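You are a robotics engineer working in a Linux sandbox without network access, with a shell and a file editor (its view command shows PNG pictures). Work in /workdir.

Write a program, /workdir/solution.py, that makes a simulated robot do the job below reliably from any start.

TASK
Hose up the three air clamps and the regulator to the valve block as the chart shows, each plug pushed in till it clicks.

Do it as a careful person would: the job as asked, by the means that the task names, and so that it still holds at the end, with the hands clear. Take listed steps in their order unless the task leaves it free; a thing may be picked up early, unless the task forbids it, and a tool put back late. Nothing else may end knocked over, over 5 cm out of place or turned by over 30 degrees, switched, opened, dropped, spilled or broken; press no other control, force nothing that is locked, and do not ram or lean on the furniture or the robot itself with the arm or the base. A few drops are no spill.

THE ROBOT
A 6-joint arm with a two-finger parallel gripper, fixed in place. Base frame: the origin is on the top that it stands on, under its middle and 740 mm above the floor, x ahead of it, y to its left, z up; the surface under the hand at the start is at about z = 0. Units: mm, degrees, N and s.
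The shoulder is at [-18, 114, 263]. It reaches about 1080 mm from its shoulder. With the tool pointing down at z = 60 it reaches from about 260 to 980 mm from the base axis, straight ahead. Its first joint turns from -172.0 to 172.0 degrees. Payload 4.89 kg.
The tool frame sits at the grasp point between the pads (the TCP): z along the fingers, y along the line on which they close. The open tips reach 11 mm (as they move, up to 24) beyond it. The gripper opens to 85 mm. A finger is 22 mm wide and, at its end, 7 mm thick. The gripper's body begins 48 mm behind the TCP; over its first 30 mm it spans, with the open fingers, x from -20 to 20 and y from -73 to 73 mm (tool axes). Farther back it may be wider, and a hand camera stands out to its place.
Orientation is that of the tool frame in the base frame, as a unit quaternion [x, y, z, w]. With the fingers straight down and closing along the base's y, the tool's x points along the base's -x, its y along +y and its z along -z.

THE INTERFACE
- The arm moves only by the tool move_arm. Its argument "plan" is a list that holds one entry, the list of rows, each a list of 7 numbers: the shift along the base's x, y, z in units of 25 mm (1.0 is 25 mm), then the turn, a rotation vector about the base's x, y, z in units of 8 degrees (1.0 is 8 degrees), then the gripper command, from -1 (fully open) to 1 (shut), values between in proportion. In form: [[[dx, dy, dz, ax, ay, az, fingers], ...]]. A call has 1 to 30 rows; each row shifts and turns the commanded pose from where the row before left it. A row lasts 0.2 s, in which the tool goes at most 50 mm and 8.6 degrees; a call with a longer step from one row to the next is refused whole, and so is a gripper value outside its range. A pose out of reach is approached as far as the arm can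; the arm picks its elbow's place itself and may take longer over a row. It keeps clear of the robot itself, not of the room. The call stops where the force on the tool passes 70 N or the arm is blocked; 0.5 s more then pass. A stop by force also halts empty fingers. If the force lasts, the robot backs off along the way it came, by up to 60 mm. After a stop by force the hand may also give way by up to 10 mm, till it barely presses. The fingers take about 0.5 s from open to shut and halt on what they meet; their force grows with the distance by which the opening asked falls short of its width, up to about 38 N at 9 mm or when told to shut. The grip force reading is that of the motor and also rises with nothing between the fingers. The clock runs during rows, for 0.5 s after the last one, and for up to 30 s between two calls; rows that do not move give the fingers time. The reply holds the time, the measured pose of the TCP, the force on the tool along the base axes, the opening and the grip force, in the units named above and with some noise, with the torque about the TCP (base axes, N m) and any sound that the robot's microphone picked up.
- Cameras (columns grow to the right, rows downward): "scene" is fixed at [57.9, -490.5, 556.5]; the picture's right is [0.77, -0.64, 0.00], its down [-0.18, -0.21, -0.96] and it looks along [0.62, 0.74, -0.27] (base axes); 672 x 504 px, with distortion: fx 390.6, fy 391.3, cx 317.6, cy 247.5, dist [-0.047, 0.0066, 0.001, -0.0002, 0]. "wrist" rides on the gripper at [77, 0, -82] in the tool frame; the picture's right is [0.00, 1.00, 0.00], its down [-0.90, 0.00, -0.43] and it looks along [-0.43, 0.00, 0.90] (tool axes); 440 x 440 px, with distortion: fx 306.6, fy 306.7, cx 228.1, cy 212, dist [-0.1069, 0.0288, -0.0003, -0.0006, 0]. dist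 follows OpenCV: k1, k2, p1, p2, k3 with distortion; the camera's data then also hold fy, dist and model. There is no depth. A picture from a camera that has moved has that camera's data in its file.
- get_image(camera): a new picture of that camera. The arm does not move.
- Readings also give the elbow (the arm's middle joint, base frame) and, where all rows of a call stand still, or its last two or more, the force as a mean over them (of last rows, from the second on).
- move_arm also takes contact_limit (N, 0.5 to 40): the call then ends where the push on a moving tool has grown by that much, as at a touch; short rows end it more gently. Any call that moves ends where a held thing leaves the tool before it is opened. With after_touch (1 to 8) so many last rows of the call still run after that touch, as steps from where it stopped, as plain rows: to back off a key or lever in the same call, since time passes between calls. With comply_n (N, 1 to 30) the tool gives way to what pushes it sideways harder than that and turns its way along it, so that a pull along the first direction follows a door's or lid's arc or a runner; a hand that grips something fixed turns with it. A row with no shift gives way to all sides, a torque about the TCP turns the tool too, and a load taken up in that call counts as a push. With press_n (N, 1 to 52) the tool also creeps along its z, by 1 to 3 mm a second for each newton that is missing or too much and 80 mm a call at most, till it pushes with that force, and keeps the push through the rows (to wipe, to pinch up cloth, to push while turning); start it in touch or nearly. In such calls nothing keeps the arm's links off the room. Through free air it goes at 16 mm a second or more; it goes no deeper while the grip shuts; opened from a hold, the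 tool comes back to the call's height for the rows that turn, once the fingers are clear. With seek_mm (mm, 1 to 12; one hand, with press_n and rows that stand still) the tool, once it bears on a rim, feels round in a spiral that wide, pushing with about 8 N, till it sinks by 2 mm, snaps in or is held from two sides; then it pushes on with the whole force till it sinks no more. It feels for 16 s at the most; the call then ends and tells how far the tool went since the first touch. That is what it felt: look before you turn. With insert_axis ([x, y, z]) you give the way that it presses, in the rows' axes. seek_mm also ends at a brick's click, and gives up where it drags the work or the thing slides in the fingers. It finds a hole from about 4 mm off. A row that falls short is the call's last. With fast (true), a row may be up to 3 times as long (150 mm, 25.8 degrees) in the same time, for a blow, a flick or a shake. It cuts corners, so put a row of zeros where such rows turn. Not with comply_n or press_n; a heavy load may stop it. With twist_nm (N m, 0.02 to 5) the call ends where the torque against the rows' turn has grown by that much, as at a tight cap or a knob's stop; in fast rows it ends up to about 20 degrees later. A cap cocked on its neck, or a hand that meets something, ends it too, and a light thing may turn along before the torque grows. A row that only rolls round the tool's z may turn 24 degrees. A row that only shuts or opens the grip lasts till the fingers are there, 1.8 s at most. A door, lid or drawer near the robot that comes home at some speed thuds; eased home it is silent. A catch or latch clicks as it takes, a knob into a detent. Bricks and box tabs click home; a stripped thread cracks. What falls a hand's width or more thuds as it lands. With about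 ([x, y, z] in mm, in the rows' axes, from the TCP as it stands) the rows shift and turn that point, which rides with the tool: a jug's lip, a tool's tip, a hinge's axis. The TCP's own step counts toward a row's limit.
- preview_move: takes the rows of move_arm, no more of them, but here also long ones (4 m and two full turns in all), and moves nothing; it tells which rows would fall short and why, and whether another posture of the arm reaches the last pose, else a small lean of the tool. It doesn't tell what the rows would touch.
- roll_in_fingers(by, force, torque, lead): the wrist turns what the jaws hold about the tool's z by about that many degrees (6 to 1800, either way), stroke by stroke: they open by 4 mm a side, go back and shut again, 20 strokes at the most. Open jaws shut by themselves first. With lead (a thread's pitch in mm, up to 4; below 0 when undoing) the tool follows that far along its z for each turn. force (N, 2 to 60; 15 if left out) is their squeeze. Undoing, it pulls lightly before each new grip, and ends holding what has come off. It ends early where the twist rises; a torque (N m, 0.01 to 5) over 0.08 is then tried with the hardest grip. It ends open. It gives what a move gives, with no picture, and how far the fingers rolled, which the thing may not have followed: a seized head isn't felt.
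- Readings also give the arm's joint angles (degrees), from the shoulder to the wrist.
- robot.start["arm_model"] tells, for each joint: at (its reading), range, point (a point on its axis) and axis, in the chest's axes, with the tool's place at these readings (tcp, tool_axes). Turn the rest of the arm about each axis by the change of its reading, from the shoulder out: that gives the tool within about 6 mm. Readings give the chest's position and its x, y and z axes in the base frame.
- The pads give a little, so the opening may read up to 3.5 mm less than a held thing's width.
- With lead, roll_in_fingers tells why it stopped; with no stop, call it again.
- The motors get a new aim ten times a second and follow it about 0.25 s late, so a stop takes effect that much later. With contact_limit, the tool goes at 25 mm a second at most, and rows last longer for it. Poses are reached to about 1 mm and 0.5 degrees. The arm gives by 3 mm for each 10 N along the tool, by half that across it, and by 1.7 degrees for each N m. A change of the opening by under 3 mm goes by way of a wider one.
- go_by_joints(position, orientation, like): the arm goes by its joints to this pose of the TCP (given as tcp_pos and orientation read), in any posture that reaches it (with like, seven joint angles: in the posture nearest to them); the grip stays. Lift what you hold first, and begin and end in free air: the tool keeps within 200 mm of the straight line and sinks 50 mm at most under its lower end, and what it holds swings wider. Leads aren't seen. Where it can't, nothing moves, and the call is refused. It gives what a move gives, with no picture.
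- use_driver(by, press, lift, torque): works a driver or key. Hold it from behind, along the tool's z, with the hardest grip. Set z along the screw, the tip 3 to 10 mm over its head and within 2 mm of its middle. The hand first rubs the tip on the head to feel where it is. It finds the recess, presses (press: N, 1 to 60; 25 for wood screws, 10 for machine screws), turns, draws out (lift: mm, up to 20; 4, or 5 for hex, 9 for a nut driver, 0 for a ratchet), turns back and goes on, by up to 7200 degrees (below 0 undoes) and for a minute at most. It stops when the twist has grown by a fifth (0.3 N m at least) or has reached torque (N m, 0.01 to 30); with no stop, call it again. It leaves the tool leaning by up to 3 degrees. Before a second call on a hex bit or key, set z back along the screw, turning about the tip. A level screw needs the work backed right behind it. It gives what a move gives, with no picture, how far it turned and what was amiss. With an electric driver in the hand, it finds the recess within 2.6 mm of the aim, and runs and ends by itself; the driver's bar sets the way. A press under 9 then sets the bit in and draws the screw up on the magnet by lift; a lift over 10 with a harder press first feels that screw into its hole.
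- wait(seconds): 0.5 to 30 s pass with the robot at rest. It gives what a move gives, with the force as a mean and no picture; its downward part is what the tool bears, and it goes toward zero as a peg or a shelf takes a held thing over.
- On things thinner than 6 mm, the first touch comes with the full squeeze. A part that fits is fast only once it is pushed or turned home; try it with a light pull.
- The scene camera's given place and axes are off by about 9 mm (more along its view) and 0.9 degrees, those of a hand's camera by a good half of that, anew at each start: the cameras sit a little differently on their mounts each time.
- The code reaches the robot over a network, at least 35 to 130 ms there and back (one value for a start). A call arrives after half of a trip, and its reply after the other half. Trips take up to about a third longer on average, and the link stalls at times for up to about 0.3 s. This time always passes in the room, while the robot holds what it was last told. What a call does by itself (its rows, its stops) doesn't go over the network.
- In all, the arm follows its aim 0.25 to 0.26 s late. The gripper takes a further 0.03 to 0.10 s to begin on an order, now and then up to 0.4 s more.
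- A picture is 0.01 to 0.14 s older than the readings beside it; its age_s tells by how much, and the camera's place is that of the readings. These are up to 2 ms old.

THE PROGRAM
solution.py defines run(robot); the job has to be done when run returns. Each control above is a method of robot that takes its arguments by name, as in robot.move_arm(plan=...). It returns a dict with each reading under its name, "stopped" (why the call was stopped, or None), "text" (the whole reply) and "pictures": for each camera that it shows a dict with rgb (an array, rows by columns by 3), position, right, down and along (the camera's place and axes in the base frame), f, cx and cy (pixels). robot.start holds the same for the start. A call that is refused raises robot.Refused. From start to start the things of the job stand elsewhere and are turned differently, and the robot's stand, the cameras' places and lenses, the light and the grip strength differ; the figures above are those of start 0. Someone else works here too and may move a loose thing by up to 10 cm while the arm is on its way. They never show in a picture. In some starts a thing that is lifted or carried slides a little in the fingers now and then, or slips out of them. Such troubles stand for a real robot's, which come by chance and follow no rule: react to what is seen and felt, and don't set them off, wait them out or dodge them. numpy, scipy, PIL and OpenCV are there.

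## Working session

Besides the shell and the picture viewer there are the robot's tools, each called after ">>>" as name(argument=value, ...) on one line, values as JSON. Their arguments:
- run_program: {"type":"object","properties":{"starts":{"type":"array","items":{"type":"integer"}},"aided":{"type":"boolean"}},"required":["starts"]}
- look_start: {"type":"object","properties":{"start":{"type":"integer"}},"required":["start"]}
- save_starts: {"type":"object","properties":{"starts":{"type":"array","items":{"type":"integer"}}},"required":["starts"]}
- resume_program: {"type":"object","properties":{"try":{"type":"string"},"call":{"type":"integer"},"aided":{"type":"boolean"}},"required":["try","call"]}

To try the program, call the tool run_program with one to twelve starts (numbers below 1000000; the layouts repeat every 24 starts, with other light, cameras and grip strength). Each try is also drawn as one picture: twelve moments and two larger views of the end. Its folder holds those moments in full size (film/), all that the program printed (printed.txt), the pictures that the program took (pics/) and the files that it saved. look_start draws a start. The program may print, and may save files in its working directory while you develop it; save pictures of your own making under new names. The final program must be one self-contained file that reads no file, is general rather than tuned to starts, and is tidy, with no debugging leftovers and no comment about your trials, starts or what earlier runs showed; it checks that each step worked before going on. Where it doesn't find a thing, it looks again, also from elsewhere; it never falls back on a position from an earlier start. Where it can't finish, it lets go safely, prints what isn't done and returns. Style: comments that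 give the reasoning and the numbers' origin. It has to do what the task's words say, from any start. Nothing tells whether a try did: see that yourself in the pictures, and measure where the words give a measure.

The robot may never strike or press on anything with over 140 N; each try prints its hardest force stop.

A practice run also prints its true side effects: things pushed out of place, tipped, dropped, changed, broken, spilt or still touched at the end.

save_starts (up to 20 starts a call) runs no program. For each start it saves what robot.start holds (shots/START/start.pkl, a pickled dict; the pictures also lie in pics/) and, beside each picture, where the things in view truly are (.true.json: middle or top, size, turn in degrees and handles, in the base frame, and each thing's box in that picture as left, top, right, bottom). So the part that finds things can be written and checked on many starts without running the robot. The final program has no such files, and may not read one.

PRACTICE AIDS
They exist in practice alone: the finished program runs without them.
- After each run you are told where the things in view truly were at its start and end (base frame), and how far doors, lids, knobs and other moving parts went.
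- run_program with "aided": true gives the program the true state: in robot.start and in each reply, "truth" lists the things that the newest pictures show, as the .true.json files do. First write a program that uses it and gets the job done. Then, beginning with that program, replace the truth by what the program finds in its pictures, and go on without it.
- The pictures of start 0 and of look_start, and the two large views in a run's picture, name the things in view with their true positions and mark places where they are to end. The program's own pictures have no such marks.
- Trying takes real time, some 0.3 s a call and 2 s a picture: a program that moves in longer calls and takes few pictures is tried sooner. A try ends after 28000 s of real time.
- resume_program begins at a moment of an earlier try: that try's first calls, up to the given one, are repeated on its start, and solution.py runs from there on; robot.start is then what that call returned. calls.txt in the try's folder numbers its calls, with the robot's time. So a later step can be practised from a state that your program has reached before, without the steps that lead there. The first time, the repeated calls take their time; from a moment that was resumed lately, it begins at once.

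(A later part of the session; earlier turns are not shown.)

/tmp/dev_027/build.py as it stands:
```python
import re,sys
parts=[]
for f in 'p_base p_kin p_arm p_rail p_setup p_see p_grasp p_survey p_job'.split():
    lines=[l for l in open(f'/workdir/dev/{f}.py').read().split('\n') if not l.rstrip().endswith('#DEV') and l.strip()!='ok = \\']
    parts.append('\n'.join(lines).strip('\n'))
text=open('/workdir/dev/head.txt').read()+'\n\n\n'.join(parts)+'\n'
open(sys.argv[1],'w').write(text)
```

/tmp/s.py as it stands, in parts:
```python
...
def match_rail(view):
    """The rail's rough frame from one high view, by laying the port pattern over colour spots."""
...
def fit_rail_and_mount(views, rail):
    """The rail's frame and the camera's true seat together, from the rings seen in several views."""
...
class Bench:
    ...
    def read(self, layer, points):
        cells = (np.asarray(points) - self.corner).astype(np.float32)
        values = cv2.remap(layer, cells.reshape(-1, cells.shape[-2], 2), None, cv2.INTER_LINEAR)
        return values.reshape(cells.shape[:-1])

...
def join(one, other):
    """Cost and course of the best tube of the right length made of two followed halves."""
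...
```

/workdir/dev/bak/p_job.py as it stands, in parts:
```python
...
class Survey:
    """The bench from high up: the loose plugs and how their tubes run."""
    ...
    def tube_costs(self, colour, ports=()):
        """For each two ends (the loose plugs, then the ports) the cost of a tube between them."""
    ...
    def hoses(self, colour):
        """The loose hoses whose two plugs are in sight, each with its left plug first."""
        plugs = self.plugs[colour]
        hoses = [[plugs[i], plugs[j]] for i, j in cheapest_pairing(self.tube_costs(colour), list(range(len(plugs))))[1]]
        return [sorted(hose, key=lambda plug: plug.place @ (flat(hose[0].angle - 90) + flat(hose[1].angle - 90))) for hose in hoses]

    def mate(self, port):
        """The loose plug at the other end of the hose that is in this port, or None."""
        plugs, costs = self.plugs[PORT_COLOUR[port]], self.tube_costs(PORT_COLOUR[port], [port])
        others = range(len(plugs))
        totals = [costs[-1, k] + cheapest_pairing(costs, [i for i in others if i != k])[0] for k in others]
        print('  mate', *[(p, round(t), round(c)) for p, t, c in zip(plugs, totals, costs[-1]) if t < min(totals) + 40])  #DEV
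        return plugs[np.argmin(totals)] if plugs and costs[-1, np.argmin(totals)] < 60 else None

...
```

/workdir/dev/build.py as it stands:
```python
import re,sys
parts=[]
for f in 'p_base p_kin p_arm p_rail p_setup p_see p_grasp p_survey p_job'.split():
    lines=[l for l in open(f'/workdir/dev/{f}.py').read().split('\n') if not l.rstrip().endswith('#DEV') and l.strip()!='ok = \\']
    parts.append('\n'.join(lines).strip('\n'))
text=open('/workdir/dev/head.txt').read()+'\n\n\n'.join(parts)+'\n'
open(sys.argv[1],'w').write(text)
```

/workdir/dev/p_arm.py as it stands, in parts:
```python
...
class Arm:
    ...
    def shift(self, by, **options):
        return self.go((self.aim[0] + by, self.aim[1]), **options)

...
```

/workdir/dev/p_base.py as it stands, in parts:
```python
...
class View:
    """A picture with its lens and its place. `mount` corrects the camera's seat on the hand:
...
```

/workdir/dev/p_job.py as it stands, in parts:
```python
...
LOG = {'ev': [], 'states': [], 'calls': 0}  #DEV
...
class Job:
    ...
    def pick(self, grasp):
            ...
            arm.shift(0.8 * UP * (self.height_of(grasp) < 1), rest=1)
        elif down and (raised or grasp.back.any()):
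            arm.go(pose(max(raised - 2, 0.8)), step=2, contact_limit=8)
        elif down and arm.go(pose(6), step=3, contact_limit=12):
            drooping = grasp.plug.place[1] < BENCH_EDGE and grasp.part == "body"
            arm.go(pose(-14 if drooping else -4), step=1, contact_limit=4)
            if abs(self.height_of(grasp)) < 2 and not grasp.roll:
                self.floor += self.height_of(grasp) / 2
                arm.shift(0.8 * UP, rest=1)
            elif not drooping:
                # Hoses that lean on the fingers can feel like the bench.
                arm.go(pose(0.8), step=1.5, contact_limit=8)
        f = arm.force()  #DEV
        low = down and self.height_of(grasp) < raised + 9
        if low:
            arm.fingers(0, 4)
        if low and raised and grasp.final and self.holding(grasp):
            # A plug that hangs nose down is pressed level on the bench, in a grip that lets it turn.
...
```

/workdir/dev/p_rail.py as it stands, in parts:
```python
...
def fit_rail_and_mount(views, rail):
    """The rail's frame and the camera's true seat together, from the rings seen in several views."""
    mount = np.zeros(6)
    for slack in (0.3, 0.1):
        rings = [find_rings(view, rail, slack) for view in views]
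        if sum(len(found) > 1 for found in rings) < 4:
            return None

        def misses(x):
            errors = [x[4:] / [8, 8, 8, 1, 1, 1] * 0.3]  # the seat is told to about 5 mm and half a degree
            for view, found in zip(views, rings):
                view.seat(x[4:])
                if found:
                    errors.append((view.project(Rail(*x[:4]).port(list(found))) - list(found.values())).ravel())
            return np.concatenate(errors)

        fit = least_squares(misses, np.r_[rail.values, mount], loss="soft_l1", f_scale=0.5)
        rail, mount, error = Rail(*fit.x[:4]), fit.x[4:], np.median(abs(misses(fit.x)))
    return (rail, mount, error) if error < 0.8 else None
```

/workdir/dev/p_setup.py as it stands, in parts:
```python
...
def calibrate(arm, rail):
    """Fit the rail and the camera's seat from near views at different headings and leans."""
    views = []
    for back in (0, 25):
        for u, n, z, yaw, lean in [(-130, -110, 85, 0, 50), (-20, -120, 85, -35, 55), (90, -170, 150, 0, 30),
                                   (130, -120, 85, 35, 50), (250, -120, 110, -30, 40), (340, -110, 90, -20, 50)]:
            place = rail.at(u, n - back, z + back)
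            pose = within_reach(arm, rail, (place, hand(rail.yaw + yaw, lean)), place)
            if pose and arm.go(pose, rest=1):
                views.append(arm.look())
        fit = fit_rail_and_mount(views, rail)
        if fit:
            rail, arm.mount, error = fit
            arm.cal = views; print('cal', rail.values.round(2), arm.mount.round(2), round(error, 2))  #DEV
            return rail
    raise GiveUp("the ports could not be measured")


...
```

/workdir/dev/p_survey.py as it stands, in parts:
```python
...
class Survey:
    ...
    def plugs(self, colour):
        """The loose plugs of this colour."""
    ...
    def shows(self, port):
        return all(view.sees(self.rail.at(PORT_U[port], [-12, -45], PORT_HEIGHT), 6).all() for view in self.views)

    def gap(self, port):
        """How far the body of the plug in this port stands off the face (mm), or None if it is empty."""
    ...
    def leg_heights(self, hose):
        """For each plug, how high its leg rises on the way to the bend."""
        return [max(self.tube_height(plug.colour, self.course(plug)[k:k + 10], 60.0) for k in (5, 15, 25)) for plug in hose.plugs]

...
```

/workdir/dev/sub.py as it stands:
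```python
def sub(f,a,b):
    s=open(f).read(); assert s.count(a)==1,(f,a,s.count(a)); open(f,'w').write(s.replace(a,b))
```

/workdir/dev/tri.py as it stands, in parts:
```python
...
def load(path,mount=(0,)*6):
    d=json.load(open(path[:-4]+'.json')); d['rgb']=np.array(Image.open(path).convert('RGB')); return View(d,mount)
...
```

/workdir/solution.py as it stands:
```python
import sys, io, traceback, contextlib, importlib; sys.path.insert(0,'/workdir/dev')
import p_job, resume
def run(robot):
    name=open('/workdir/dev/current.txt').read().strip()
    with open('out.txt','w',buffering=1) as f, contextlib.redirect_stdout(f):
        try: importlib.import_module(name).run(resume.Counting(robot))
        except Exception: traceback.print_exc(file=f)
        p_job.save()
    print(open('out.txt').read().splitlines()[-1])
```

```bash
cd /workdir/dev; python3 - <<'E'
from sub import sub
sub('p_job.py','''                arm.shift(0.8 * UP, rest=1)
            elif not drooping:''','''                # The fingers grow half a millimetre longer as they shut, which upright ones need as clearance.
                arm.shift((0.8 if grasp.lean > 20 else 1.3) * UP, rest=1)
            elif not drooping:''')
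E
python3 build.py /workdir/solution.py; cd /workdir; python3 - <<'E'
import ast,builtins,re
src=open('solution.py').read()
t=ast.parse(src)
defs=set(); uses={}
for n in ast.walk(t):
    if isinstance(n,(ast.FunctionDef,ast.ClassDef)): defs.add(n.name)
    elif isinstance(n,ast.Name):
        if isinstance(n.ctx,ast.Store): defs.add(n.id)
        else: uses[n.id]=1
    elif isinstance(n,ast.Attribute):
        if isinstance(n.ctx,ast.Store): defs.add(n.attr)
        else: uses[n.attr]=1
    elif isinstance(n,ast.alias): defs.add(n.asname or n.name)
print('unused', sorted(d for d in defs if d not in uses))
# per-function unused locals/args
for f in ast.walk(t):
    if isinstance(f,ast.FunctionDef):
        st={n.id for n in ast.walk(f) if isinstance(n,ast.Name) and isinstance(n.ctx,ast.Store)}|{a.arg for a in f.args.args}
        ld={n.id for n in ast.walk(f) if isinstance(n,ast.Name) and isinstance(n.ctx,ast.Load)}
        x=st-ld-{'_','self'}
        if x: print(f.name,x)
print(len(src.split('\n')), max(map(len,src.split('\n'))))
print([l for l in src.split('\n') if re.search(r'print\(|open\(|pickle|note\(|LOG|save\(',l)])
E
```

```text
unused ['_', '__init__', 'run']
calibrate {'error'}
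1837 161
['def footprint(along, lean, across):', '        hit = bench.read(taken, spread_out(centre, angle, footprint(along, lean, side * across))).reshape(-1, len(across)).max(0) > 0.45', '        blocked = bench.read(lying, spread_out(plug.place, plug.angle, footprint(along, lean, (-17, -14, -11, 11, 14, 17)))).mean()', '            print("Not done: no hose is connected.")', '            print("Not done:", ", ".join(undone))', '            print(f"All {len(self.spans)} hoses are connected as the chart shows, and every plug has clicked.")', '        print("Stopped early:", reason)']
```

```bash
cd /workdir/dev; python3 - <<'E'
from sub import sub
sub('p_rail.py','return (rail, mount, error) if error < 0.8 else None','return (rail, mount) if error < 0.8 else None')
sub('p_setup.py','''            rail, arm.mount, error = fit
            arm.cal = views; print('cal', rail.values.round(2), arm.mount.round(2), round(error, 2))  #DEV''','''            rail, arm.mount = fit
            arm.cal = views; print('cal', rail.values.round(2), arm.mount.round(2))  #DEV''')
E
python3 build.py /workdir/solution.py; cd /workdir; python3 -c "import solution; print('ok')"; cp solution.py dev/bak/solution_037.py
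```

```text
ok
```

>>> run_program(starts=[456,460,461,462,463,464,465,466,470,471,474,478])

```text
start 456: the program ran to its end; ended at 1455 s after 824 calls; force stops 0; side effects: none; picture: runs/037_start456/film.png
truly, at the start (base frame, mm): red air hose middle [437.0, 128.0, 4.0]; red hose plug middle [318.0, 179.0, 8.0], turned 56.0 degrees; red hose plug middle [344.0, 218.0, 8.0], turned 56.0 degrees; blue air hose middle [408.0, 267.0, 4.0]; blue hose plug middle [279.0, 277.0, 8.0], turned 75.0 degrees; blue hose plug middle [292.0, 323.0, 8.0], turned 75.0 degrees; yellow air hose middle [425.0, 596.0, 17.0]; yellow hose plug middle [382.0, 477.0, 10.0], turned -16.0 degrees; yellow hose plug middle [357.0, 493.0, 10.0], turned -39.0 degrees; blue air hose middle [402.0, 470.0, 4.0]; blue hose plug middle [286.0, 528.0, 8.0], turned 54.0 degrees; blue hose plug middle [314.0, 563.0, 8.0], turned 54.0 degrees; yellow air hose middle [404.0, 667.0, 4.0]; yellow hose plug middle [286.0, 619.0, 8.0], turned 101.0 degrees; yellow hose plug middle [274.0, 664.0, 8.0], turned 101.0 degrees; blue air hose middle [468.0, 678.0, 10.0]
truly, at the end (base frame, mm): red air hose middle [338.0, 349.0, 40.0]; red hose plug middle [219.0, 255.0, 50.0], turned 90.0 degrees; red hose plug middle [219.0, 442.0, 50.0], turned 90.0 degrees; blue air hose middle [335.0, 445.0, 40.0]; blue hose plug middle [219.0, 337.0, 50.0], turned 90.0 degrees; blue hose plug middle [219.0, 550.0, 50.0], turned 90.0 degrees; yellow air hose middle [334.0, 482.0, 38.0]; yellow hose plug middle [219.0, 586.0, 50.0], turned -91.0 degrees; yellow hose plug middle [220.0, 373.0, 50.0], turned -89.0 degrees; blue air hose middle [326.0, 612.0, 40.0]; blue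 hose plug middle [219.0, 478.0, 50.0], turned 91.0 degrees; yellow air hose middle [329.0, 633.0, 34.0]; yellow hose plug middle [219.0, 514.0, 50.0], turned 91.0 degrees; blue air hose middle [336.0, 722.0, 37.0]; blue hose plug middle [219.0, 622.0, 50.0], turned -90.0 degrees; yellow air hose middle [336.0, 760.0, 42.0]
All 7 hoses are connected as the chart shows, and every plug has clicked.

start 460: the program ran to its end; ended at 1374 s after 770 calls; force stops 1, the hardest at 70 N; side effects: none; picture: runs/037_start460/film.png
truly, at the start (base frame, mm): red air hose middle [524.0, 272.0, 6.0]; red hose plug middle [419.0, 179.0, 8.0], turned 120.0 degrees; red hose plug middle [389.0, 309.0, 8.0], turned 87.0 degrees; blue air hose middle [411.0, 306.0, 4.0]; blue hose plug middle [280.0, 292.0, 8.0], turned 86.0 degrees; blue hose plug middle [289.0, 341.0, 8.0], turned 88.0 degrees; yellow air hose middle [387.0, 435.0, 4.0]; yellow hose plug middle [258.0, 442.0, 8.0], turned 76.0 degrees; yellow hose plug middle [270.0, 487.0, 8.0], turned 76.0 degrees; blue air hose middle [408.0, 642.0, 6.0]; blue hose plug middle [313.0, 555.0, 8.0], turned 123.0 degrees; blue hose plug middle [293.0, 586.0, 8.0], turned 125.0 degrees; yellow air hose middle [420.0, 689.0, 6.0]; yellow hose plug middle [293.0, 668.0, 8.0], turned 90.0 degrees; yellow hose plug middle [294.0, 708.0, 8.0], turned 92.0 degrees; blue air hose middle [393.0, 803.0, 4.0]
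truly, at the end (base frame, mm): red air hose middle [338.0, 356.0, 38.0]; red hose plug middle [219.0, 255.0, 50.0], turned 91.0 degrees; red hose plug middle [219.0, 442.0, 50.0], turned 90.0 degrees; blue air hose middle [335.0, 443.0, 38.0]; blue hose plug middle [219.0, 337.0, 50.0], turned 91.0 degrees; blue hose plug middle [219.0, 550.0, 50.0], turned 89.0 degrees; yellow air hose middle [335.0, 476.0, 37.0]; yellow hose plug middle [220.0, 373.0, 50.0], turned 91.0 degrees; yellow hose plug middle [219.0, 586.0, 50.0], turned 89.0 degrees; blue air hose middle [326.0, 603.0, 26.0]; blue hose plug middle [220.0, 478.0, 50.0], turned 91.0 degrees; blue hose plug middle [219.0, 726.0, 50.0], turned 89.0 degrees; yellow air hose middle [328.0, 635.0, 32.0]; yellow hose plug middle [219.0, 514.0, 50.0], turned 91.0 degrees; yellow hose plug middle [220.0, 762.0, 50.0], turned 89.0 degrees; blue air hose middle [336.0, 724.0, 39.0]
All 7 hoses are connected as the chart shows, and every plug has clicked.

start 461: the program ran to its end; ended at 1032 s after 596 calls; force stops 0; side effects: none; picture: runs/037_start461/film.png
truly, at the start (base frame, mm): red air hose middle [372.0, 135.0, 4.0]; red hose plug middle [248.0, 171.0, 8.0], turned 64.0 degrees; red hose plug middle [269.0, 213.0, 8.0], turned 64.0 degrees; blue air hose middle [423.0, 344.0, 4.0]; blue hose plug middle [300.0, 302.0, 8.0], turned 98.0 degrees; blue hose plug middle [294.0, 349.0, 8.0], turned 98.0 degrees; yellow air hose middle [458.0, 438.0, 4.0]; yellow hose plug middle [329.0, 447.0, 8.0], turned 75.0 degrees; yellow hose plug middle [341.0, 493.0, 8.0], turned 75.0 degrees; blue air hose middle [387.0, 542.0, 4.0]; blue hose plug middle [262.0, 511.0, 8.0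], turned 93.0 degrees; blue hose plug middle [259.0, 558.0, 8.0], turned 93.0 degrees; yellow air hose middle [417.0, 631.0, 4.0]; yellow hose plug middle [289.0, 644.0, 8.0], turned 74.0 degrees; yellow hose plug middle [302.0, 689.0, 8.0], turned 74.0 degrees; blue air hose middle [401.0, 748.0, 4.0]
truly, at the end (base frame, mm): red air hose middle [338.0, 349.0, 39.0]; red hose plug middle [219.0, 255.0, 50.0], turned 91.0 degrees; red hose plug middle [219.0, 442.0, 50.0], turned 90.0 degrees; blue air hose middle [335.0, 445.0, 37.0]; blue hose plug middle [219.0, 337.0, 50.0], turned 91.0 degrees; blue hose plug middle [219.0, 550.0, 50.0], turned 89.0 degrees; yellow air hose middle [334.0, 480.0, 34.0]; yellow hose plug middle [219.0, 373.0, 50.0], turned 91.0 degrees; yellow hose plug middle [219.0, 586.0, 50.0], turned 89.0 degrees; blue air hose middle [328.0, 602.0, 33.0]; blue hose plug middle [219.0, 478.0, 50.0], turned 91.0 degrees; blue hose plug middle [219.0, 727.0, 50.0], turned 89.0 degrees; yellow air hose middle [328.0, 636.0, 30.0]; yellow hose plug middle [219.0, 514.0, 50.0], turned 91.0 degrees; yellow hose plug middle [220.0, 762.0, 50.0], turned 88.0 degrees; blue air hose middle [336.0, 723.0, 36.0]
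All 7 hoses are connected as the chart shows, and every plug has clicked.

start 462: the program ran to its end; ended at 1270 s after 712 calls; force stops 0; side effects: none; picture: runs/037_start462/film.png
truly, at the start (base frame, mm): red air hose middle [195.0, -299.0, 4.0]; red hose plug middle [158.0, -176.0, 8.0], turned 6.0 degrees; red hose plug middle [204.0, -171.0, 8.0], turned 6.0 degrees; blue air hose middle [334.0, -353.0, 4.0]; blue hose plug middle [334.0, -224.0, 8.0], turned -10.0 degrees; blue hose plug middle [380.0, -232.0, 8.0], turned -10.0 degrees; yellow air hose middle [471.0, -336.0, 4.0]; yellow hose plug middle [430.0, -214.0, 8.0], turned 8.0 degrees; yellow hose plug middle [476.0, -207.0, 8.0], turned 8.0 degrees; blue air hose middle [591.0, -310.0, 7.0]; blue hose plug middle [540.0, -190.0, 8.0], turned 14.0 degrees; blue hose plug middle [584.0, -183.0, 8.0], turned 14.0 degrees; yellow air hose middle [654.0, -344.0, 6.0]; yellow hose plug middle [654.0, -217.0, 8.0], turned -12.0 degrees; yellow hose plug middle [703.0, -223.0, 8.0], turned -12.0 degrees; blue air hose middle [796.0, -364.0, 4.0]
truly, at the end (base frame, mm): red air hose middle [348.0, -238.0, 38.0]; red hose plug middle [255.0, -119.0, 50.0], turned 0.0 degrees; red hose plug middle [442.0, -119.0, 50.0], turned -1.0 degrees; blue air hose middle [444.0, -235.0, 36.0]; blue hose plug middle [337.0, -119.0, 50.0], turned 1.0 degrees; blue hose plug middle [550.0, -119.0, 50.0], turned -1.0 degrees; yellow air hose middle [480.0, -234.0, 34.0]; yellow hose plug middle [373.0, -119.0, 50.0], turned 1.0 degrees; yellow hose plug middle [586.0, -119.0, 50.0], turned -1.0 degrees; blue air hose middle [598.0, -227.0, 30.0]; blue hose plug middle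 [478.0, -119.0, 50.0], turned 1.0 degrees; blue hose plug middle [727.0, -120.0, 50.0], turned -1.0 degrees; yellow air hose middle [630.0, -224.0, 28.0]; yellow hose plug middle [514.0, -119.0, 50.0], turned 1.0 degrees; yellow hose plug middle [763.0, -120.0, 50.0], turned -1.0 degrees; blue air hose middle [724.0, -235.0, 34.0]
All 7 hoses are connected as the chart shows, and every plug has clicked.

start 463: the program ran to its end; ended at 1341 s after 834 calls; force stops 0; side effects: none; picture: runs/037_start463/film.png
truly, at the start (base frame, mm): red air hose middle [490.0, 213.0, 4.0]; red hose plug middle [362.0, 200.0, 8.0], turned 85.0 degrees; red hose plug middle [366.0, 247.0, 8.0], turned 85.0 degrees; blue air hose middle [392.0, 314.0, 4.0]; blue hose plug middle [263.0, 306.0, 8.0], turned 83.0 degrees; blue hose plug middle [269.0, 353.0, 8.0], turned 83.0 degrees; yellow air hose middle [417.0, 427.0, 4.0]; yellow hose plug middle [288.0, 421.0, 8.0], turned 82.0 degrees; yellow hose plug middle [295.0, 468.0, 8.0], turned 82.0 degrees; blue air hose middle [414.0, 487.0, 7.0]; blue hose plug middle [291.0, 495.0, 9.0], turned -87.0 degrees; blue hose plug middle [298.0, 536.0, 8.0], turned -118.0 degrees; yellow air hose middle [408.0, 594.0, 4.0]; yellow hose plug middle [284.0, 624.0, 8.0], turned 66.0 degrees; yellow hose plug middle [296.0, 660.0, 8.0], turned 68.0 degrees; blue air hose middle [440.0, 759.0, 7.0]
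truly, at the end (base frame, mm): red air hose middle [338.0, 349.0, 37.0]; red hose plug middle [219.0, 255.0, 50.0], turned 91.0 degrees; red hose plug middle [219.0, 442.0, 50.0], turned 90.0 degrees; blue air hose middle [334.0, 445.0, 36.0]; blue hose plug middle [219.0, 337.0, 50.0], turned 91.0 degrees; blue hose plug middle [219.0, 550.0, 50.0], turned 89.0 degrees; yellow air hose middle [331.0, 484.0, 31.0]; yellow hose plug middle [219.0, 373.0, 50.0], turned 89.0 degrees; yellow hose plug middle [219.0, 586.0, 50.0], turned 89.0 degrees; blue air hose middle [328.0, 602.0, 35.0]; blue hose plug middle [219.0, 727.0, 50.0], turned -91.0 degrees; blue hose plug middle [219.0, 478.0, 50.0], turned -89.0 degrees; yellow air hose middle [328.0, 638.0, 30.0]; yellow hose plug middle [219.0, 514.0, 50.0], turned 91.0 degrees; yellow hose plug middle [219.0, 762.0, 50.0], turned 89.0 degrees; blue air hose middle [336.0, 725.0, 37.0]
Not done: 3B to WHITE OPEN

start 464: the program ran to its end; ended at 1505 s after 790 calls; force stops 0; side effects: none; picture: runs/037_start464/film.png
truly, at the start (base frame, mm): red air hose middle [459.0, 193.0, 4.0]; red hose plug middle [336.0, 153.0, 8.0], turned 98.0 degrees; red hose plug middle [330.0, 199.0, 8.0], turned 98.0 degrees; blue air hose middle [393.0, 350.0, 5.0]; blue hose plug middle [300.0, 260.0, 8.0], turned 123.0 degrees; blue hose plug middle [274.0, 300.0, 8.0], turned 122.0 degrees; yellow air hose middle [432.0, 345.0, 13.0]; yellow hose plug middle [307.0, 357.0, 8.0], turned -92.0 degrees; yellow hose plug middle [315.0, 391.0, 8.0], turned -114.0 degrees; blue air hose middle [393.0, 445.0, 6.0]; blue hose plug middle [270.0, 483.0, 8.0], turned 63.0 degrees; blue hose plug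 middle [289.0, 521.0, 8.0], turned 64.0 degrees; yellow air hose middle [461.0, 553.0, 4.0]; yellow hose plug middle [332.0, 566.0, 8.0], turned 74.0 degrees; yellow hose plug middle [345.0, 611.0, 8.0], turned 74.0 degrees; blue air hose middle [394.0, 690.0, 4.0]
truly, at the end (base frame, mm): red air hose middle [338.0, 302.0, 49.0]; red hose plug middle [218.0, 205.0, 50.0], turned 90.0 degrees; red hose plug middle [218.0, 392.0, 51.0], turned 90.0 degrees; blue air hose middle [323.0, 426.0, 39.0]; blue hose plug middle [218.0, 288.0, 50.0], turned 93.0 degrees; blue hose plug middle [218.0, 500.0, 51.0], turned 90.0 degrees; yellow air hose middle [291.0, 467.0, 46.0]; yellow hose plug middle [218.0, 536.0, 50.0], turned -90.0 degrees; yellow hose plug middle [218.0, 324.0, 50.0], turned -88.0 degrees; blue air hose middle [318.0, 547.0, 33.0]; blue hose plug middle [218.0, 428.0, 50.0], turned 91.0 degrees; blue hose plug middle [218.0, 676.0, 50.0], turned 88.0 degrees; yellow air hose middle [326.0, 586.0, 30.0]; yellow hose plug middle [218.0, 464.0, 50.0], turned 91.0 degrees; yellow hose plug middle [218.0, 713.0, 50.0], turned 89.0 degrees; blue air hose middle [334.0, 673.0, 35.0]
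All 7 hoses are connected as the chart shows, and every plug has clicked.

start 465: the program ran to its end; ended at 1041 s after 608 calls; force stops 0; side effects: none; picture: runs/037_start465/film.png
truly, at the start (base frame, mm): red air hose middle [326.0, 105.0, 4.0]; red hose plug middle [197.0, 116.0, 8.0], turned 75.0 degrees; red hose plug middle [209.0, 161.0, 8.0], turned 75.0 degrees; blue air hose middle [366.0, 202.0, 4.0]; blue hose plug middle [243.0, 242.0, 8.0], turned 61.0 degrees; blue hose plug middle [266.0, 283.0, 8.0], turned 61.0 degrees; yellow air hose middle [351.0, 388.0, 4.0]; yellow hose plug middle [233.0, 336.0, 8.0], turned 103.0 degrees; yellow hose plug middle [222.0, 382.0, 8.0], turned 103.0 degrees; blue air hose middle [388.0, 491.0, 4.0]; blue hose plug middle [259.0, 483.0, 8.0], turned 83.0 degrees; blue hose plug middle [264.0, 530.0, 8.0], turned 83.0 degrees; yellow air hose middle [366.0, 598.0, 4.0]; yellow hose plug middle [240.0, 572.0, 8.0], turned 91.0 degrees; yellow hose plug middle [239.0, 619.0, 8.0], turned 91.0 degrees; blue air hose middle [412.0, 687.0, 4.0]
truly, at the end (base frame, mm): red air hose middle [288.0, 299.0, 36.0]; red hose plug middle [169.0, 205.0, 50.0], turned 91.0 degrees; red hose plug middle [169.0, 392.0, 50.0], turned 90.0 degrees; blue air hose middle [284.0, 395.0, 35.0]; blue hose plug middle [169.0, 287.0, 50.0], turned 90.0 degrees; blue hose plug middle [169.0, 500.0, 50.0], turned 90.0 degrees; yellow air hose middle [283.0, 431.0, 31.0]; yellow hose plug middle [170.0, 323.0, 50.0], turned 91.0 degrees; yellow hose plug middle [169.0, 536.0, 50.0], turned 89.0 degrees; blue air hose middle [278.0, 553.0, 31.0]; blue hose plug middle [169.0, 428.0, 50.0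], turned 91.0 degrees; blue hose plug middle [169.0, 677.0, 50.0], turned 89.0 degrees; yellow air hose middle [278.0, 588.0, 32.0]; yellow hose plug middle [169.0, 464.0, 50.0], turned 91.0 degrees; yellow hose plug middle [169.0, 713.0, 50.0], turned 89.0 degrees; blue air hose middle [284.0, 668.0, 32.0]
All 7 hoses are connected as the chart shows, and every plug has clicked.

start 466: the program ran to its end; ended at 1243 s after 709 calls; force stops 0; side effects: none; picture: runs/037_start466/film.png
truly, at the start (base frame, mm): red air hose middle [228.0, -313.0, 4.0]; red hose plug middle [224.0, -184.0, 8.0], turned -9.0 degrees; red hose plug middle [270.0, -191.0, 8.0], turned -9.0 degrees; blue air hose middle [302.0, -301.0, 4.0]; blue hose plug middle [320.0, -173.0, 8.0], turned -19.0 degrees; blue hose plug middle [365.0, -188.0, 8.0], turned -19.0 degrees; yellow air hose middle [441.0, -288.0, 4.0]; yellow hose plug middle [435.0, -159.0, 8.0], turned -8.0 degrees; yellow hose plug middle [481.0, -165.0, 8.0], turned -8.0 degrees; blue air hose middle [547.0, -253.0, 6.0]; blue hose plug middle [531.0, -125.0, 8.0], turned -2.0 degrees; blue hose plug middle [561.0, -128.0, 8.0], turned 3.0 degrees; yellow air hose middle [602.0, -250.0, 6.0]; yellow hose plug middle [615.0, -122.0, 8.0], turned -17.0 degrees; yellow hose plug middle [656.0, -132.0, 8.0], turned -15.0 degrees; blue air hose middle [727.0, -308.0, 4.0]
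truly, at the end (base frame, mm): red air hose middle [348.0, -188.0, 39.0]; red hose plug middle [255.0, -69.0, 50.0], turned 0.0 degrees; red hose plug middle [442.0, -69.0, 50.0], turned 0.0 degrees; blue air hose middle [444.0, -185.0, 37.0]; blue hose plug middle [337.0, -69.0, 50.0], turned 0.0 degrees; blue hose plug middle [550.0, -69.0, 50.0], turned 0.0 degrees; yellow air hose middle [480.0, -185.0, 35.0]; yellow hose plug middle [373.0, -69.0, 50.0], turned 1.0 degrees; yellow hose plug middle [586.0, -70.0, 50.0], turned -1.0 degrees; blue air hose middle [603.0, -178.0, 30.0]; blue hose plug middle [478.0, -69.0, 50.0], turned 1.0 degrees; blue hose plug middle [727.0, -69.0, 50.0], turned -1.0 degrees; yellow air hose middle [637.0, -178.0, 33.0]; yellow hose plug middle [514.0, -69.0, 50.0], turned 1.0 degrees; yellow hose plug middle [763.0, -69.0, 50.0], turned -1.0 degrees; blue air hose middle [721.0, -184.0, 32.0]
All 7 hoses are connected as the chart shows, and every plug has clicked.

start 470: the program ran to its end; ended at 1728 s after 916 calls; force stops 0; side effects: none; picture: runs/037_start470/film.png
truly, at the start (base frame, mm): red air hose middle [450.0, 163.0, 4.0]; red hose plug middle [326.0, 199.0, 8.0], turned 64.0 degrees; red hose plug middle [342.0, 232.0, 8.0], turned 68.0 degrees; blue air hose middle [390.0, 285.0, 4.0]; blue hose plug middle [269.0, 322.0, 8.0], turned 62.0 degrees; blue hose plug middle [285.0, 364.0, 8.0], turned 62.0 degrees; yellow air hose middle [469.0, 482.0, 4.0]; yellow hose plug middle [346.0, 443.0, 8.0], turned 97.0 degrees; yellow hose plug middle [341.0, 489.0, 8.0], turned 97.0 degrees; blue air hose middle [412.0, 598.0, 4.0]; blue hose plug middle [292.0, 548.0, 8.0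], turned 102.0 degrees; blue hose plug middle [283.0, 594.0, 8.0], turned 102.0 degrees; yellow air hose middle [408.0, 692.0, 11.0]; yellow hose plug middle [291.0, 649.0, 9.0], turned -64.0 degrees; yellow hose plug middle [284.0, 675.0, 8.0], turned -89.0 degrees; blue air hose middle [409.0, 720.0, 5.0]
truly, at the end (base frame, mm): red air hose middle [338.0, 348.0, 39.0]; red hose plug middle [219.0, 255.0, 50.0], turned 90.0 degrees; red hose plug middle [219.0, 442.0, 50.0], turned 90.0 degrees; blue air hose middle [335.0, 446.0, 39.0]; blue hose plug middle [219.0, 337.0, 50.0], turned 91.0 degrees; blue hose plug middle [219.0, 550.0, 50.0], turned 90.0 degrees; yellow air hose middle [333.0, 485.0, 37.0]; yellow hose plug middle [220.0, 373.0, 50.0], turned 91.0 degrees; yellow hose plug middle [219.0, 586.0, 50.0], turned 89.0 degrees; blue air hose middle [320.0, 594.0, 43.0]; blue hose plug middle [219.0, 478.0, 50.0], turned 91.0 degrees; blue hose plug middle [220.0, 727.0, 50.0], turned 90.0 degrees; yellow air hose middle [328.0, 650.0, 41.0]; yellow hose plug middle [219.0, 763.0, 50.0], turned -91.0 degrees; yellow hose plug middle [220.0, 514.0, 50.0], turned -89.0 degrees; blue air hose middle [334.0, 724.0, 36.0]
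All 7 hoses are connected as the chart shows, and every plug has clicked.

start 471: the program ran to its end; ended at 1303 s after 739 calls; force stops 0; side effects: none; picture: runs/037_start471/film.png
truly, at the start (base frame, mm): red air hose middle [470.0, 341.0, 9.0]; red hose plug middle [353.0, 283.0, 8.0], turned 105.0 degrees; red hose plug middle [341.0, 338.0, 9.0], turned 103.0 degrees; blue air hose middle [396.0, 338.0, 10.0]; blue hose plug middle [271.0, 333.0, 8.0], turned 81.0 degrees; blue hose plug middle [276.0, 380.0, 8.0], turned 82.0 degrees; yellow air hose middle [436.0, 433.0, 4.0]; yellow hose plug middle [307.0, 427.0, 8.0], turned 82.0 degrees; yellow hose plug middle [313.0, 474.0, 8.0], turned 82.0 degrees; blue air hose middle [430.0, 582.0, 4.0]; blue hose plug middle [308.0, 540.0, 8.0], turned 99.0 degrees; blue hose plug middle [301.0, 587.0, 8.0], turned 99.0 degrees; yellow air hose middle [410.0, 703.0, 16.0]; yellow hose plug middle [300.0, 641.0, 8.0], turned 109.0 degrees; yellow hose plug middle [284.0, 685.0, 8.0], turned 109.0 degrees; blue air hose middle [474.0, 679.0, 4.0]
truly, at the end (base frame, mm): red air hose middle [338.0, 350.0, 35.0]; red hose plug middle [220.0, 255.0, 50.0], turned 91.0 degrees; red hose plug middle [219.0, 442.0, 50.0], turned 90.0 degrees; blue air hose middle [331.0, 448.0, 30.0]; blue hose plug middle [219.0, 337.0, 50.0], turned 91.0 degrees; blue hose plug middle [219.0, 550.0, 50.0], turned 89.0 degrees; yellow air hose middle [333.0, 470.0, 36.0]; yellow hose plug middle [220.0, 373.0, 50.0], turned 90.0 degrees; yellow hose plug middle [219.0, 585.0, 50.0], turned 89.0 degrees; blue air hose middle [328.0, 603.0, 32.0]; blue hose plug middle [219.0, 478.0, 50.0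], turned 91.0 degrees; blue hose plug middle [219.0, 727.0, 50.0], turned 89.0 degrees; yellow air hose middle [330.0, 639.0, 36.0]; yellow hose plug middle [219.0, 514.0, 50.0], turned 91.0 degrees; yellow hose plug middle [219.0, 762.0, 50.0], turned 89.0 degrees; blue air hose middle [336.0, 723.0, 40.0]
All 7 hoses are connected as the chart shows, and every plug has clicked.

start 474: the program ran to its end; ended at 1511 s after 837 calls; force stops 0; side effects: none; picture: runs/037_start474/film.png
truly, at the start (base frame, mm): red air hose middle [180.0, -304.0, 4.0]; red hose plug middle [192.0, -176.0, 8.0], turned -16.0 degrees; red hose plug middle [237.0, -189.0, 8.0], turned -16.0 degrees; blue air hose middle [320.0, -332.0, 4.0]; blue hose plug middle [328.0, -203.0, 8.0], turned -14.0 degrees; blue hose plug middle [374.0, -215.0, 8.0], turned -14.0 degrees; yellow air hose middle [441.0, -312.0, 6.0]; yellow hose plug middle [461.0, -188.0, 9.0], turned 175.0 degrees; yellow hose plug middle [497.0, -200.0, 8.0], turned 150.0 degrees; blue air hose middle [588.0, -246.0, 4.0]; blue hose plug middle [576.0, -120.0, 8.0], turned -3.0 degrees; blue hose plug middle [595.0, -119.0, 8.0], turned 6.0 degrees; yellow air hose middle [656.0, -262.0, 4.0]; yellow hose plug middle [654.0, -133.0, 8.0], turned -10.0 degrees; yellow hose plug middle [701.0, -141.0, 8.0], turned -10.0 degrees; blue air hose middle [817.0, -268.0, 4.0]
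truly, at the end (base frame, mm): red air hose middle [349.0, -188.0, 41.0]; red hose plug middle [255.0, -69.0, 50.0], turned 0.0 degrees; red hose plug middle [442.0, -69.0, 50.0], turned 0.0 degrees; blue air hose middle [440.0, -185.0, 38.0]; blue hose plug middle [337.0, -69.0, 50.0], turned 0.0 degrees; blue hose plug middle [550.0, -69.0, 50.0], turned -1.0 degrees; yellow air hose middle [481.0, -184.0, 37.0]; yellow hose plug middle [586.0, -69.0, 50.0], turned 179.0 degrees; yellow hose plug middle [373.0, -69.0, 50.0], turned -179.0 degrees; blue air hose middle [602.0, -178.0, 30.0]; blue hose plug middle [478.0, -69.0, 50.0], turned 1.0 degrees; blue hose plug middle [726.0, -69.0, 50.0], turned -2.0 degrees; yellow air hose middle [637.0, -178.0, 33.0]; yellow hose plug middle [514.0, -70.0, 50.0], turned 1.0 degrees; yellow hose plug middle [763.0, -69.0, 50.0], turned -1.0 degrees; blue air hose middle [724.0, -185.0, 35.0]
All 7 hoses are connected as the chart shows, and every plug has clicked.

start 478: the program ran to its end; ended at 1247 s after 675 calls; force stops 0; side effects: none; picture: runs/037_start478/film.png
truly, at the start (base frame, mm): red air hose middle [176.0, -308.0, 4.0]; red hose plug middle [200.0, -181.0, 8.0], turned -21.0 degrees; red hose plug middle [244.0, -199.0, 8.0], turned -21.0 degrees; blue air hose middle [328.0, -309.0, 4.0]; blue hose plug middle [311.0, -181.0, 8.0], turned -3.0 degrees; blue hose plug middle [358.0, -184.0, 8.0], turned -3.0 degrees; yellow air hose middle [466.0, -280.0, 4.0]; yellow hose plug middle [410.0, -164.0, 8.0], turned 15.0 degrees; yellow hose plug middle [456.0, -152.0, 8.0], turned 15.0 degrees; blue air hose middle [563.0, -259.0, 6.0]; blue hose plug middle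 [540.0, -130.0, 8.0], turned 0.0 degrees; blue hose plug middle [598.0, -135.0, 8.0], turned -5.0 degrees; yellow air hose middle [578.0, -291.0, 9.0]; yellow hose plug middle [643.0, -183.0, 9.0], turned -40.0 degrees; yellow hose plug middle [671.0, -202.0, 9.0], turned -38.0 degrees; blue air hose middle [833.0, -312.0, 9.0]
truly, at the end (base frame, mm): red air hose middle [349.0, -188.0, 41.0]; red hose plug middle [255.0, -69.0, 50.0], turned 0.0 degrees; red hose plug middle [442.0, -69.0, 50.0], turned -1.0 degrees; blue air hose middle [445.0, -185.0, 40.0]; blue hose plug middle [337.0, -69.0, 50.0], turned 1.0 degrees; blue hose plug middle [550.0, -69.0, 50.0], turned 0.0 degrees; yellow air hose middle [480.0, -185.0, 37.0]; yellow hose plug middle [373.0, -69.0, 50.0], turned 1.0 degrees; yellow hose plug middle [586.0, -69.0, 50.0], turned -1.0 degrees; blue air hose middle [609.0, -176.0, 31.0]; blue hose plug middle [478.0, -69.0, 50.0], turned 1.0 degrees; blue hose plug middle [727.0, -69.0, 50.0], turned -1.0 degrees; yellow air hose middle [630.0, -177.0, 33.0]; yellow hose plug middle [514.0, -69.0, 50.0], turned 0.0 degrees; yellow hose plug middle [763.0, -69.0, 50.0], turned -1.0 degrees; blue air hose middle [718.0, -183.0, 42.0]
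All 7 hoses are connected as the chart shows, and every plug has clicked.
```

View /workdir/runs/037_start463/film.png

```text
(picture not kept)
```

```bash
cd /workdir/runs; ls 037_start463/pics | tail -5; ls 037_start463/pics | wc -l; tail -75 037_start463/calls.txt | awk '{printf "%s:%s:%s ", $1,$2,substr($4,1,1)}'; echo; grep -v -E "move_arm$|get_image$" 037_start460/calls.txt | head; cat 037_start460/printed.txt; ls 037_start460 037_start460/film
```

```text
891_wrist.png
893_wrist.json
893_wrist.png
895_wrist.json
895_wrist.png
508
760:1261.7:g 761:1263.3:m 762:1263.4:g 763:1266.1:m 764:1266.2:g 765:1267.8:m 766:1267.9:g 767:1270.0:m 768:1270.2:g 769:1272.7:m 770:1272.7:g 771:1274.3:m 772:1274.4:g 773:1276.7:m 774:1276.8:g 775:1279.1:m 776:1279.2:g 777:1280.8:m 778:1280.8:g 779:1283.0:m 780:1283.1:g 781:1285.3:m 782:1285.4:g 783:1287.0:m 784:1287.1:g 785:1289.2:m 786:1289.3:g 787:1291.8:m 788:1291.9:g 789:1293.5:m 790:1293.5:g 791:1295.7:m 792:1295.8:g 793:1298.1:m 794:1298.2:g 795:1299.8:m 796:1299.8:g 797:1302.0:m 798:1302.1:g 799:1304.4:m 800:1304.5:g 801:1306.0:m 802:1306.1:g 803:1308.3:m 804:1308.3:g 805:1310.9:m 806:1311.0:g 807:1312.6:m 808:1312.7:g 809:1314.9:m 810:1314.9:g 811:1317.3:m 812:1317.4:g 813:1318.9:m 814:1319.0:g 815:1321.2:m 816:1321.3:g 817:1323.6:m 818:1323.7:g 819:1325.2:m 820:1325.3:g 821:1327.5:m 822:1327.6:g 823:1330.3:m 824:1330.4:g 825:1332.4:m 826:1332.4:g 827:1334.0:m 828:1334.1:g 829:1337.2:m 830:1337.2:g 831:1339.4:m 832:1339.5:g 833:1341.1:m 834:1341.2:g 
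All 7 hoses are connected as the chart shows, and every plug has clicked.
037_start460:
calls.txt
film
film.png
pics
printed.txt
solution.py

037_start460/film:
00_0s.png
01_53s.png
02_87s.png
03_142s.png
04_209s.png
05_328s.png
06_456s.png
07_664s.png
08_780s.png
09_968s.png
10_1136s.png
11_1374s.png
```

```bash
cd /workdir/dev; cat > picm.py <<'E'
import sys,json,glob,os,numpy as np,cv2
run=sys.argv[1]
files=sorted(glob.glob(f'/workdir/runs/{run}/pics/*_wrist.json'), key=lambda f:int(os.path.basename(f).split('_')[0]))
if len(sys.argv)==2:
    out=[]
    for f in files:
        d=json.load(open(f)); out.append((int(os.path.basename(f).split('_')[0]), round(d['position'][2])))
    print(' '.join(f'{k}:{z}' for k,z in out))
else:
    ims=[]
    for k in sys.argv[2].split(','):
        im=cv2.imread(f'/workdir/runs/{run}/pics/{int(k):03d}_wrist.png'); cv2.putText(im,k,(5,430),0,0.7,(0,255,0),2); ims.append(im)
    while len(ims)%4 and len(ims)>4: ims.append(0*ims[0])
    cv2.imwrite('m1.png',np.vstack([np.hstack(ims[i:i+4]) for i in range(0,len(ims),4)]))
E
python3 picm.py 037_start463 | cut -c1-1500; cat ../runs/037_start463/pics/895_wrist.json | tr -d ' \n' | cut -c1-600
```

```text
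0:498 2:480 5:192 7:193 9:257 12:195 14:221 16:200 19:466 21:437 23:437 26:438 28:437 30:436 33:438 35:436 38:435 40:435 42:436 45:435 47:436 49:437 52:438 54:437 56:437 59:339 61:438 64:213 66:211 68:212 83:178 99:440 102:339 104:439 106:438 108:438 111:437 113:216 115:214 117:214 131:180 149:438 151:340 153:439 155:216 158:201 160:208 172:178 187:441 189:440 191:439 193:213 196:213 198:214 210:179 225:441 227:438 229:439 231:216 233:202 235:210 250:178 264:439 266:440 269:438 271:216 273:219 275:218 287:180 304:437 306:439 308:440 323:438 325:439 327:440 329:442 331:440 333:438 335:219 337:205 339:213 357:441 359:439 361:439 363:440 365:440 367:442 369:219 371:205 373:213 388:437 391:439 393:438 395:218 397:204 399:210 412:178 426:438 428:439 430:438 432:439 434:441 436:435 438:434 440:435 442:435 444:439 446:438 448:439 450:435 452:437 454:436 456:438 458:438 461:438 463:438 465:438 467:438 469:437 471:437 473:436 475:436 477:438 479:436 481:438 483:436 485:438 487:213 489:212 491:212 505:179 519:436 521:435 523:434 525:210 527:210 529:211 540:178 554:441 556:439 558:440 560:215 562:216 564:216 579:183 596:437 598:439 600:436 602:215 604:215 606:215 617:438 619:436 621:439 623:215 625:214 628:214 641:178 657:441 659:439 661:439 663:214 665:213 667:215 679:182 696:435 698:437 700:434 702:212 704:212 706:213 719:178 732:440 734:441 736:439 738:440 740:340 742:439 744:438 746:438 748:440 750:442 752:440 754:438 756:440 758:438 760:438 763:437 765:440 767:439 769:441 771:441 7
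{"position":[374.5,361.2,440.4],"right":[0.0031,1.0,0.006],"down":[0.9913,-0.0039,0.1314],"along":[0.1314,0.0055,-0.9913],"f":306.6,"cx":228.1,"cy":212.0,"fy":306.7,"dist":[-0.1069,0.0288,-0.0003,-0.0006,0],"model":"radial","age_s":0.017}
```

```bash
cd /workdir/dev; python3 picm.py 037_start463 308,327,361,393,412,430,442,485
```

```text
(no output)
```

View /workdir/dev/m1.png

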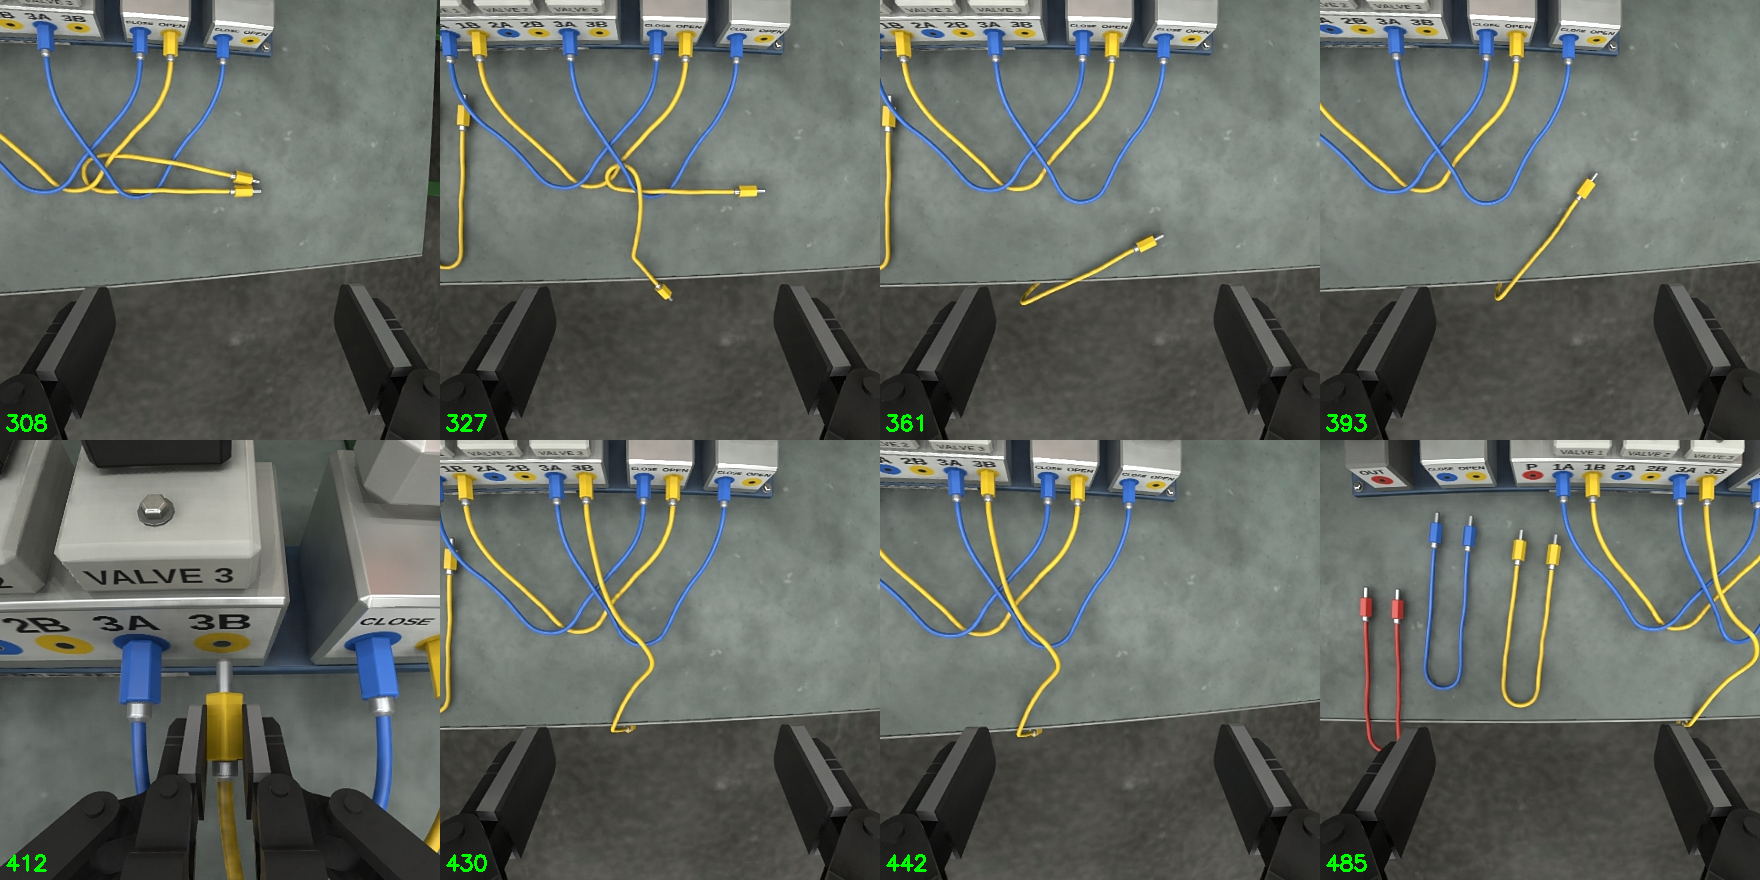

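```bash
cd /workdir/dev; python3 picm.py 037_start463 47,191,229,269; cat > frompics.py <<'E'
import json,glob,os,numpy as np,cv2
from p_job import *
def view(run,k,mount=np.zeros(6)):
    d=json.load(open(f'/workdir/runs/{run}/pics/{k:03d}_wrist.json')); d['rgb']=cv2.imread(f'/workdir/runs/{run}/pics/{k:03d}_wrist.png')[...,::-1].copy()
    return View(d,mount)
def setup(run):
    ks=sorted(int(os.path.basename(f).split('_')[0]) for f in glob.glob(f'/workdir/runs/{run}/pics/*_wrist.json'))
    rail=match_rail(view(run,ks[1]))
    rail,mount=fit_rail_and_mount([view(run,k) for k in ks[2:8]],rail)
    def survey(k):
        i=ks.index(k)
        s=Survey(rail,[view(run,j,mount) for j in (ks[i],ks[i-1],ks[i-2])])
        s.plugged={p for p in range(14) if s.shows(p) and s.gap(p) is not None}
        return s
    return rail,mount,survey
E
python3 - <<'E'
from frompics import *
rail,mount,survey=setup('037_start463')
for k in (308,327,333,361,393):
    s=survey(k)
    for h in s.hoses('yellow'):
        print(k,h,round(h.axis), s.leg_heights(h))
s=survey(430); s.tethers=[9]
print(s.plugs('yellow'), s.mate(9))
c=s.tube_costs('yellow')[1]
print(c.keys())
E
```

```text
308 [y(426,-178,-106|0.87), y(426,-196,-90|0.89)] -95 [np.float64(29.0), np.float64(17.0)]
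327 [y(25,-88,-8|0.99)] -8 [np.float64(4.0)]
327 [y(419,-198,-90|0.94)] -90 [np.float64(23.0)]
333 [y(25,-88,-8|0.99)] -8 [np.float64(0.0)]
333 [y(419,-198,-90|0.95)] -90 [np.float64(21.0)]
361 [y(25,-88,-8|0.99)] -8 [np.float64(5.0)]
361 [y(376,-272,-67|0.97)] -67 [np.float64(11.0)]
393 [y(422,-191,-39|0.97)] -39 [np.float64(7.0)]
  mate 80
[y(25,-88,-8|1.00)] (None, 0)
dict_keys([(0, 1), (1, 0), (0, 0), (1, 1)])
```

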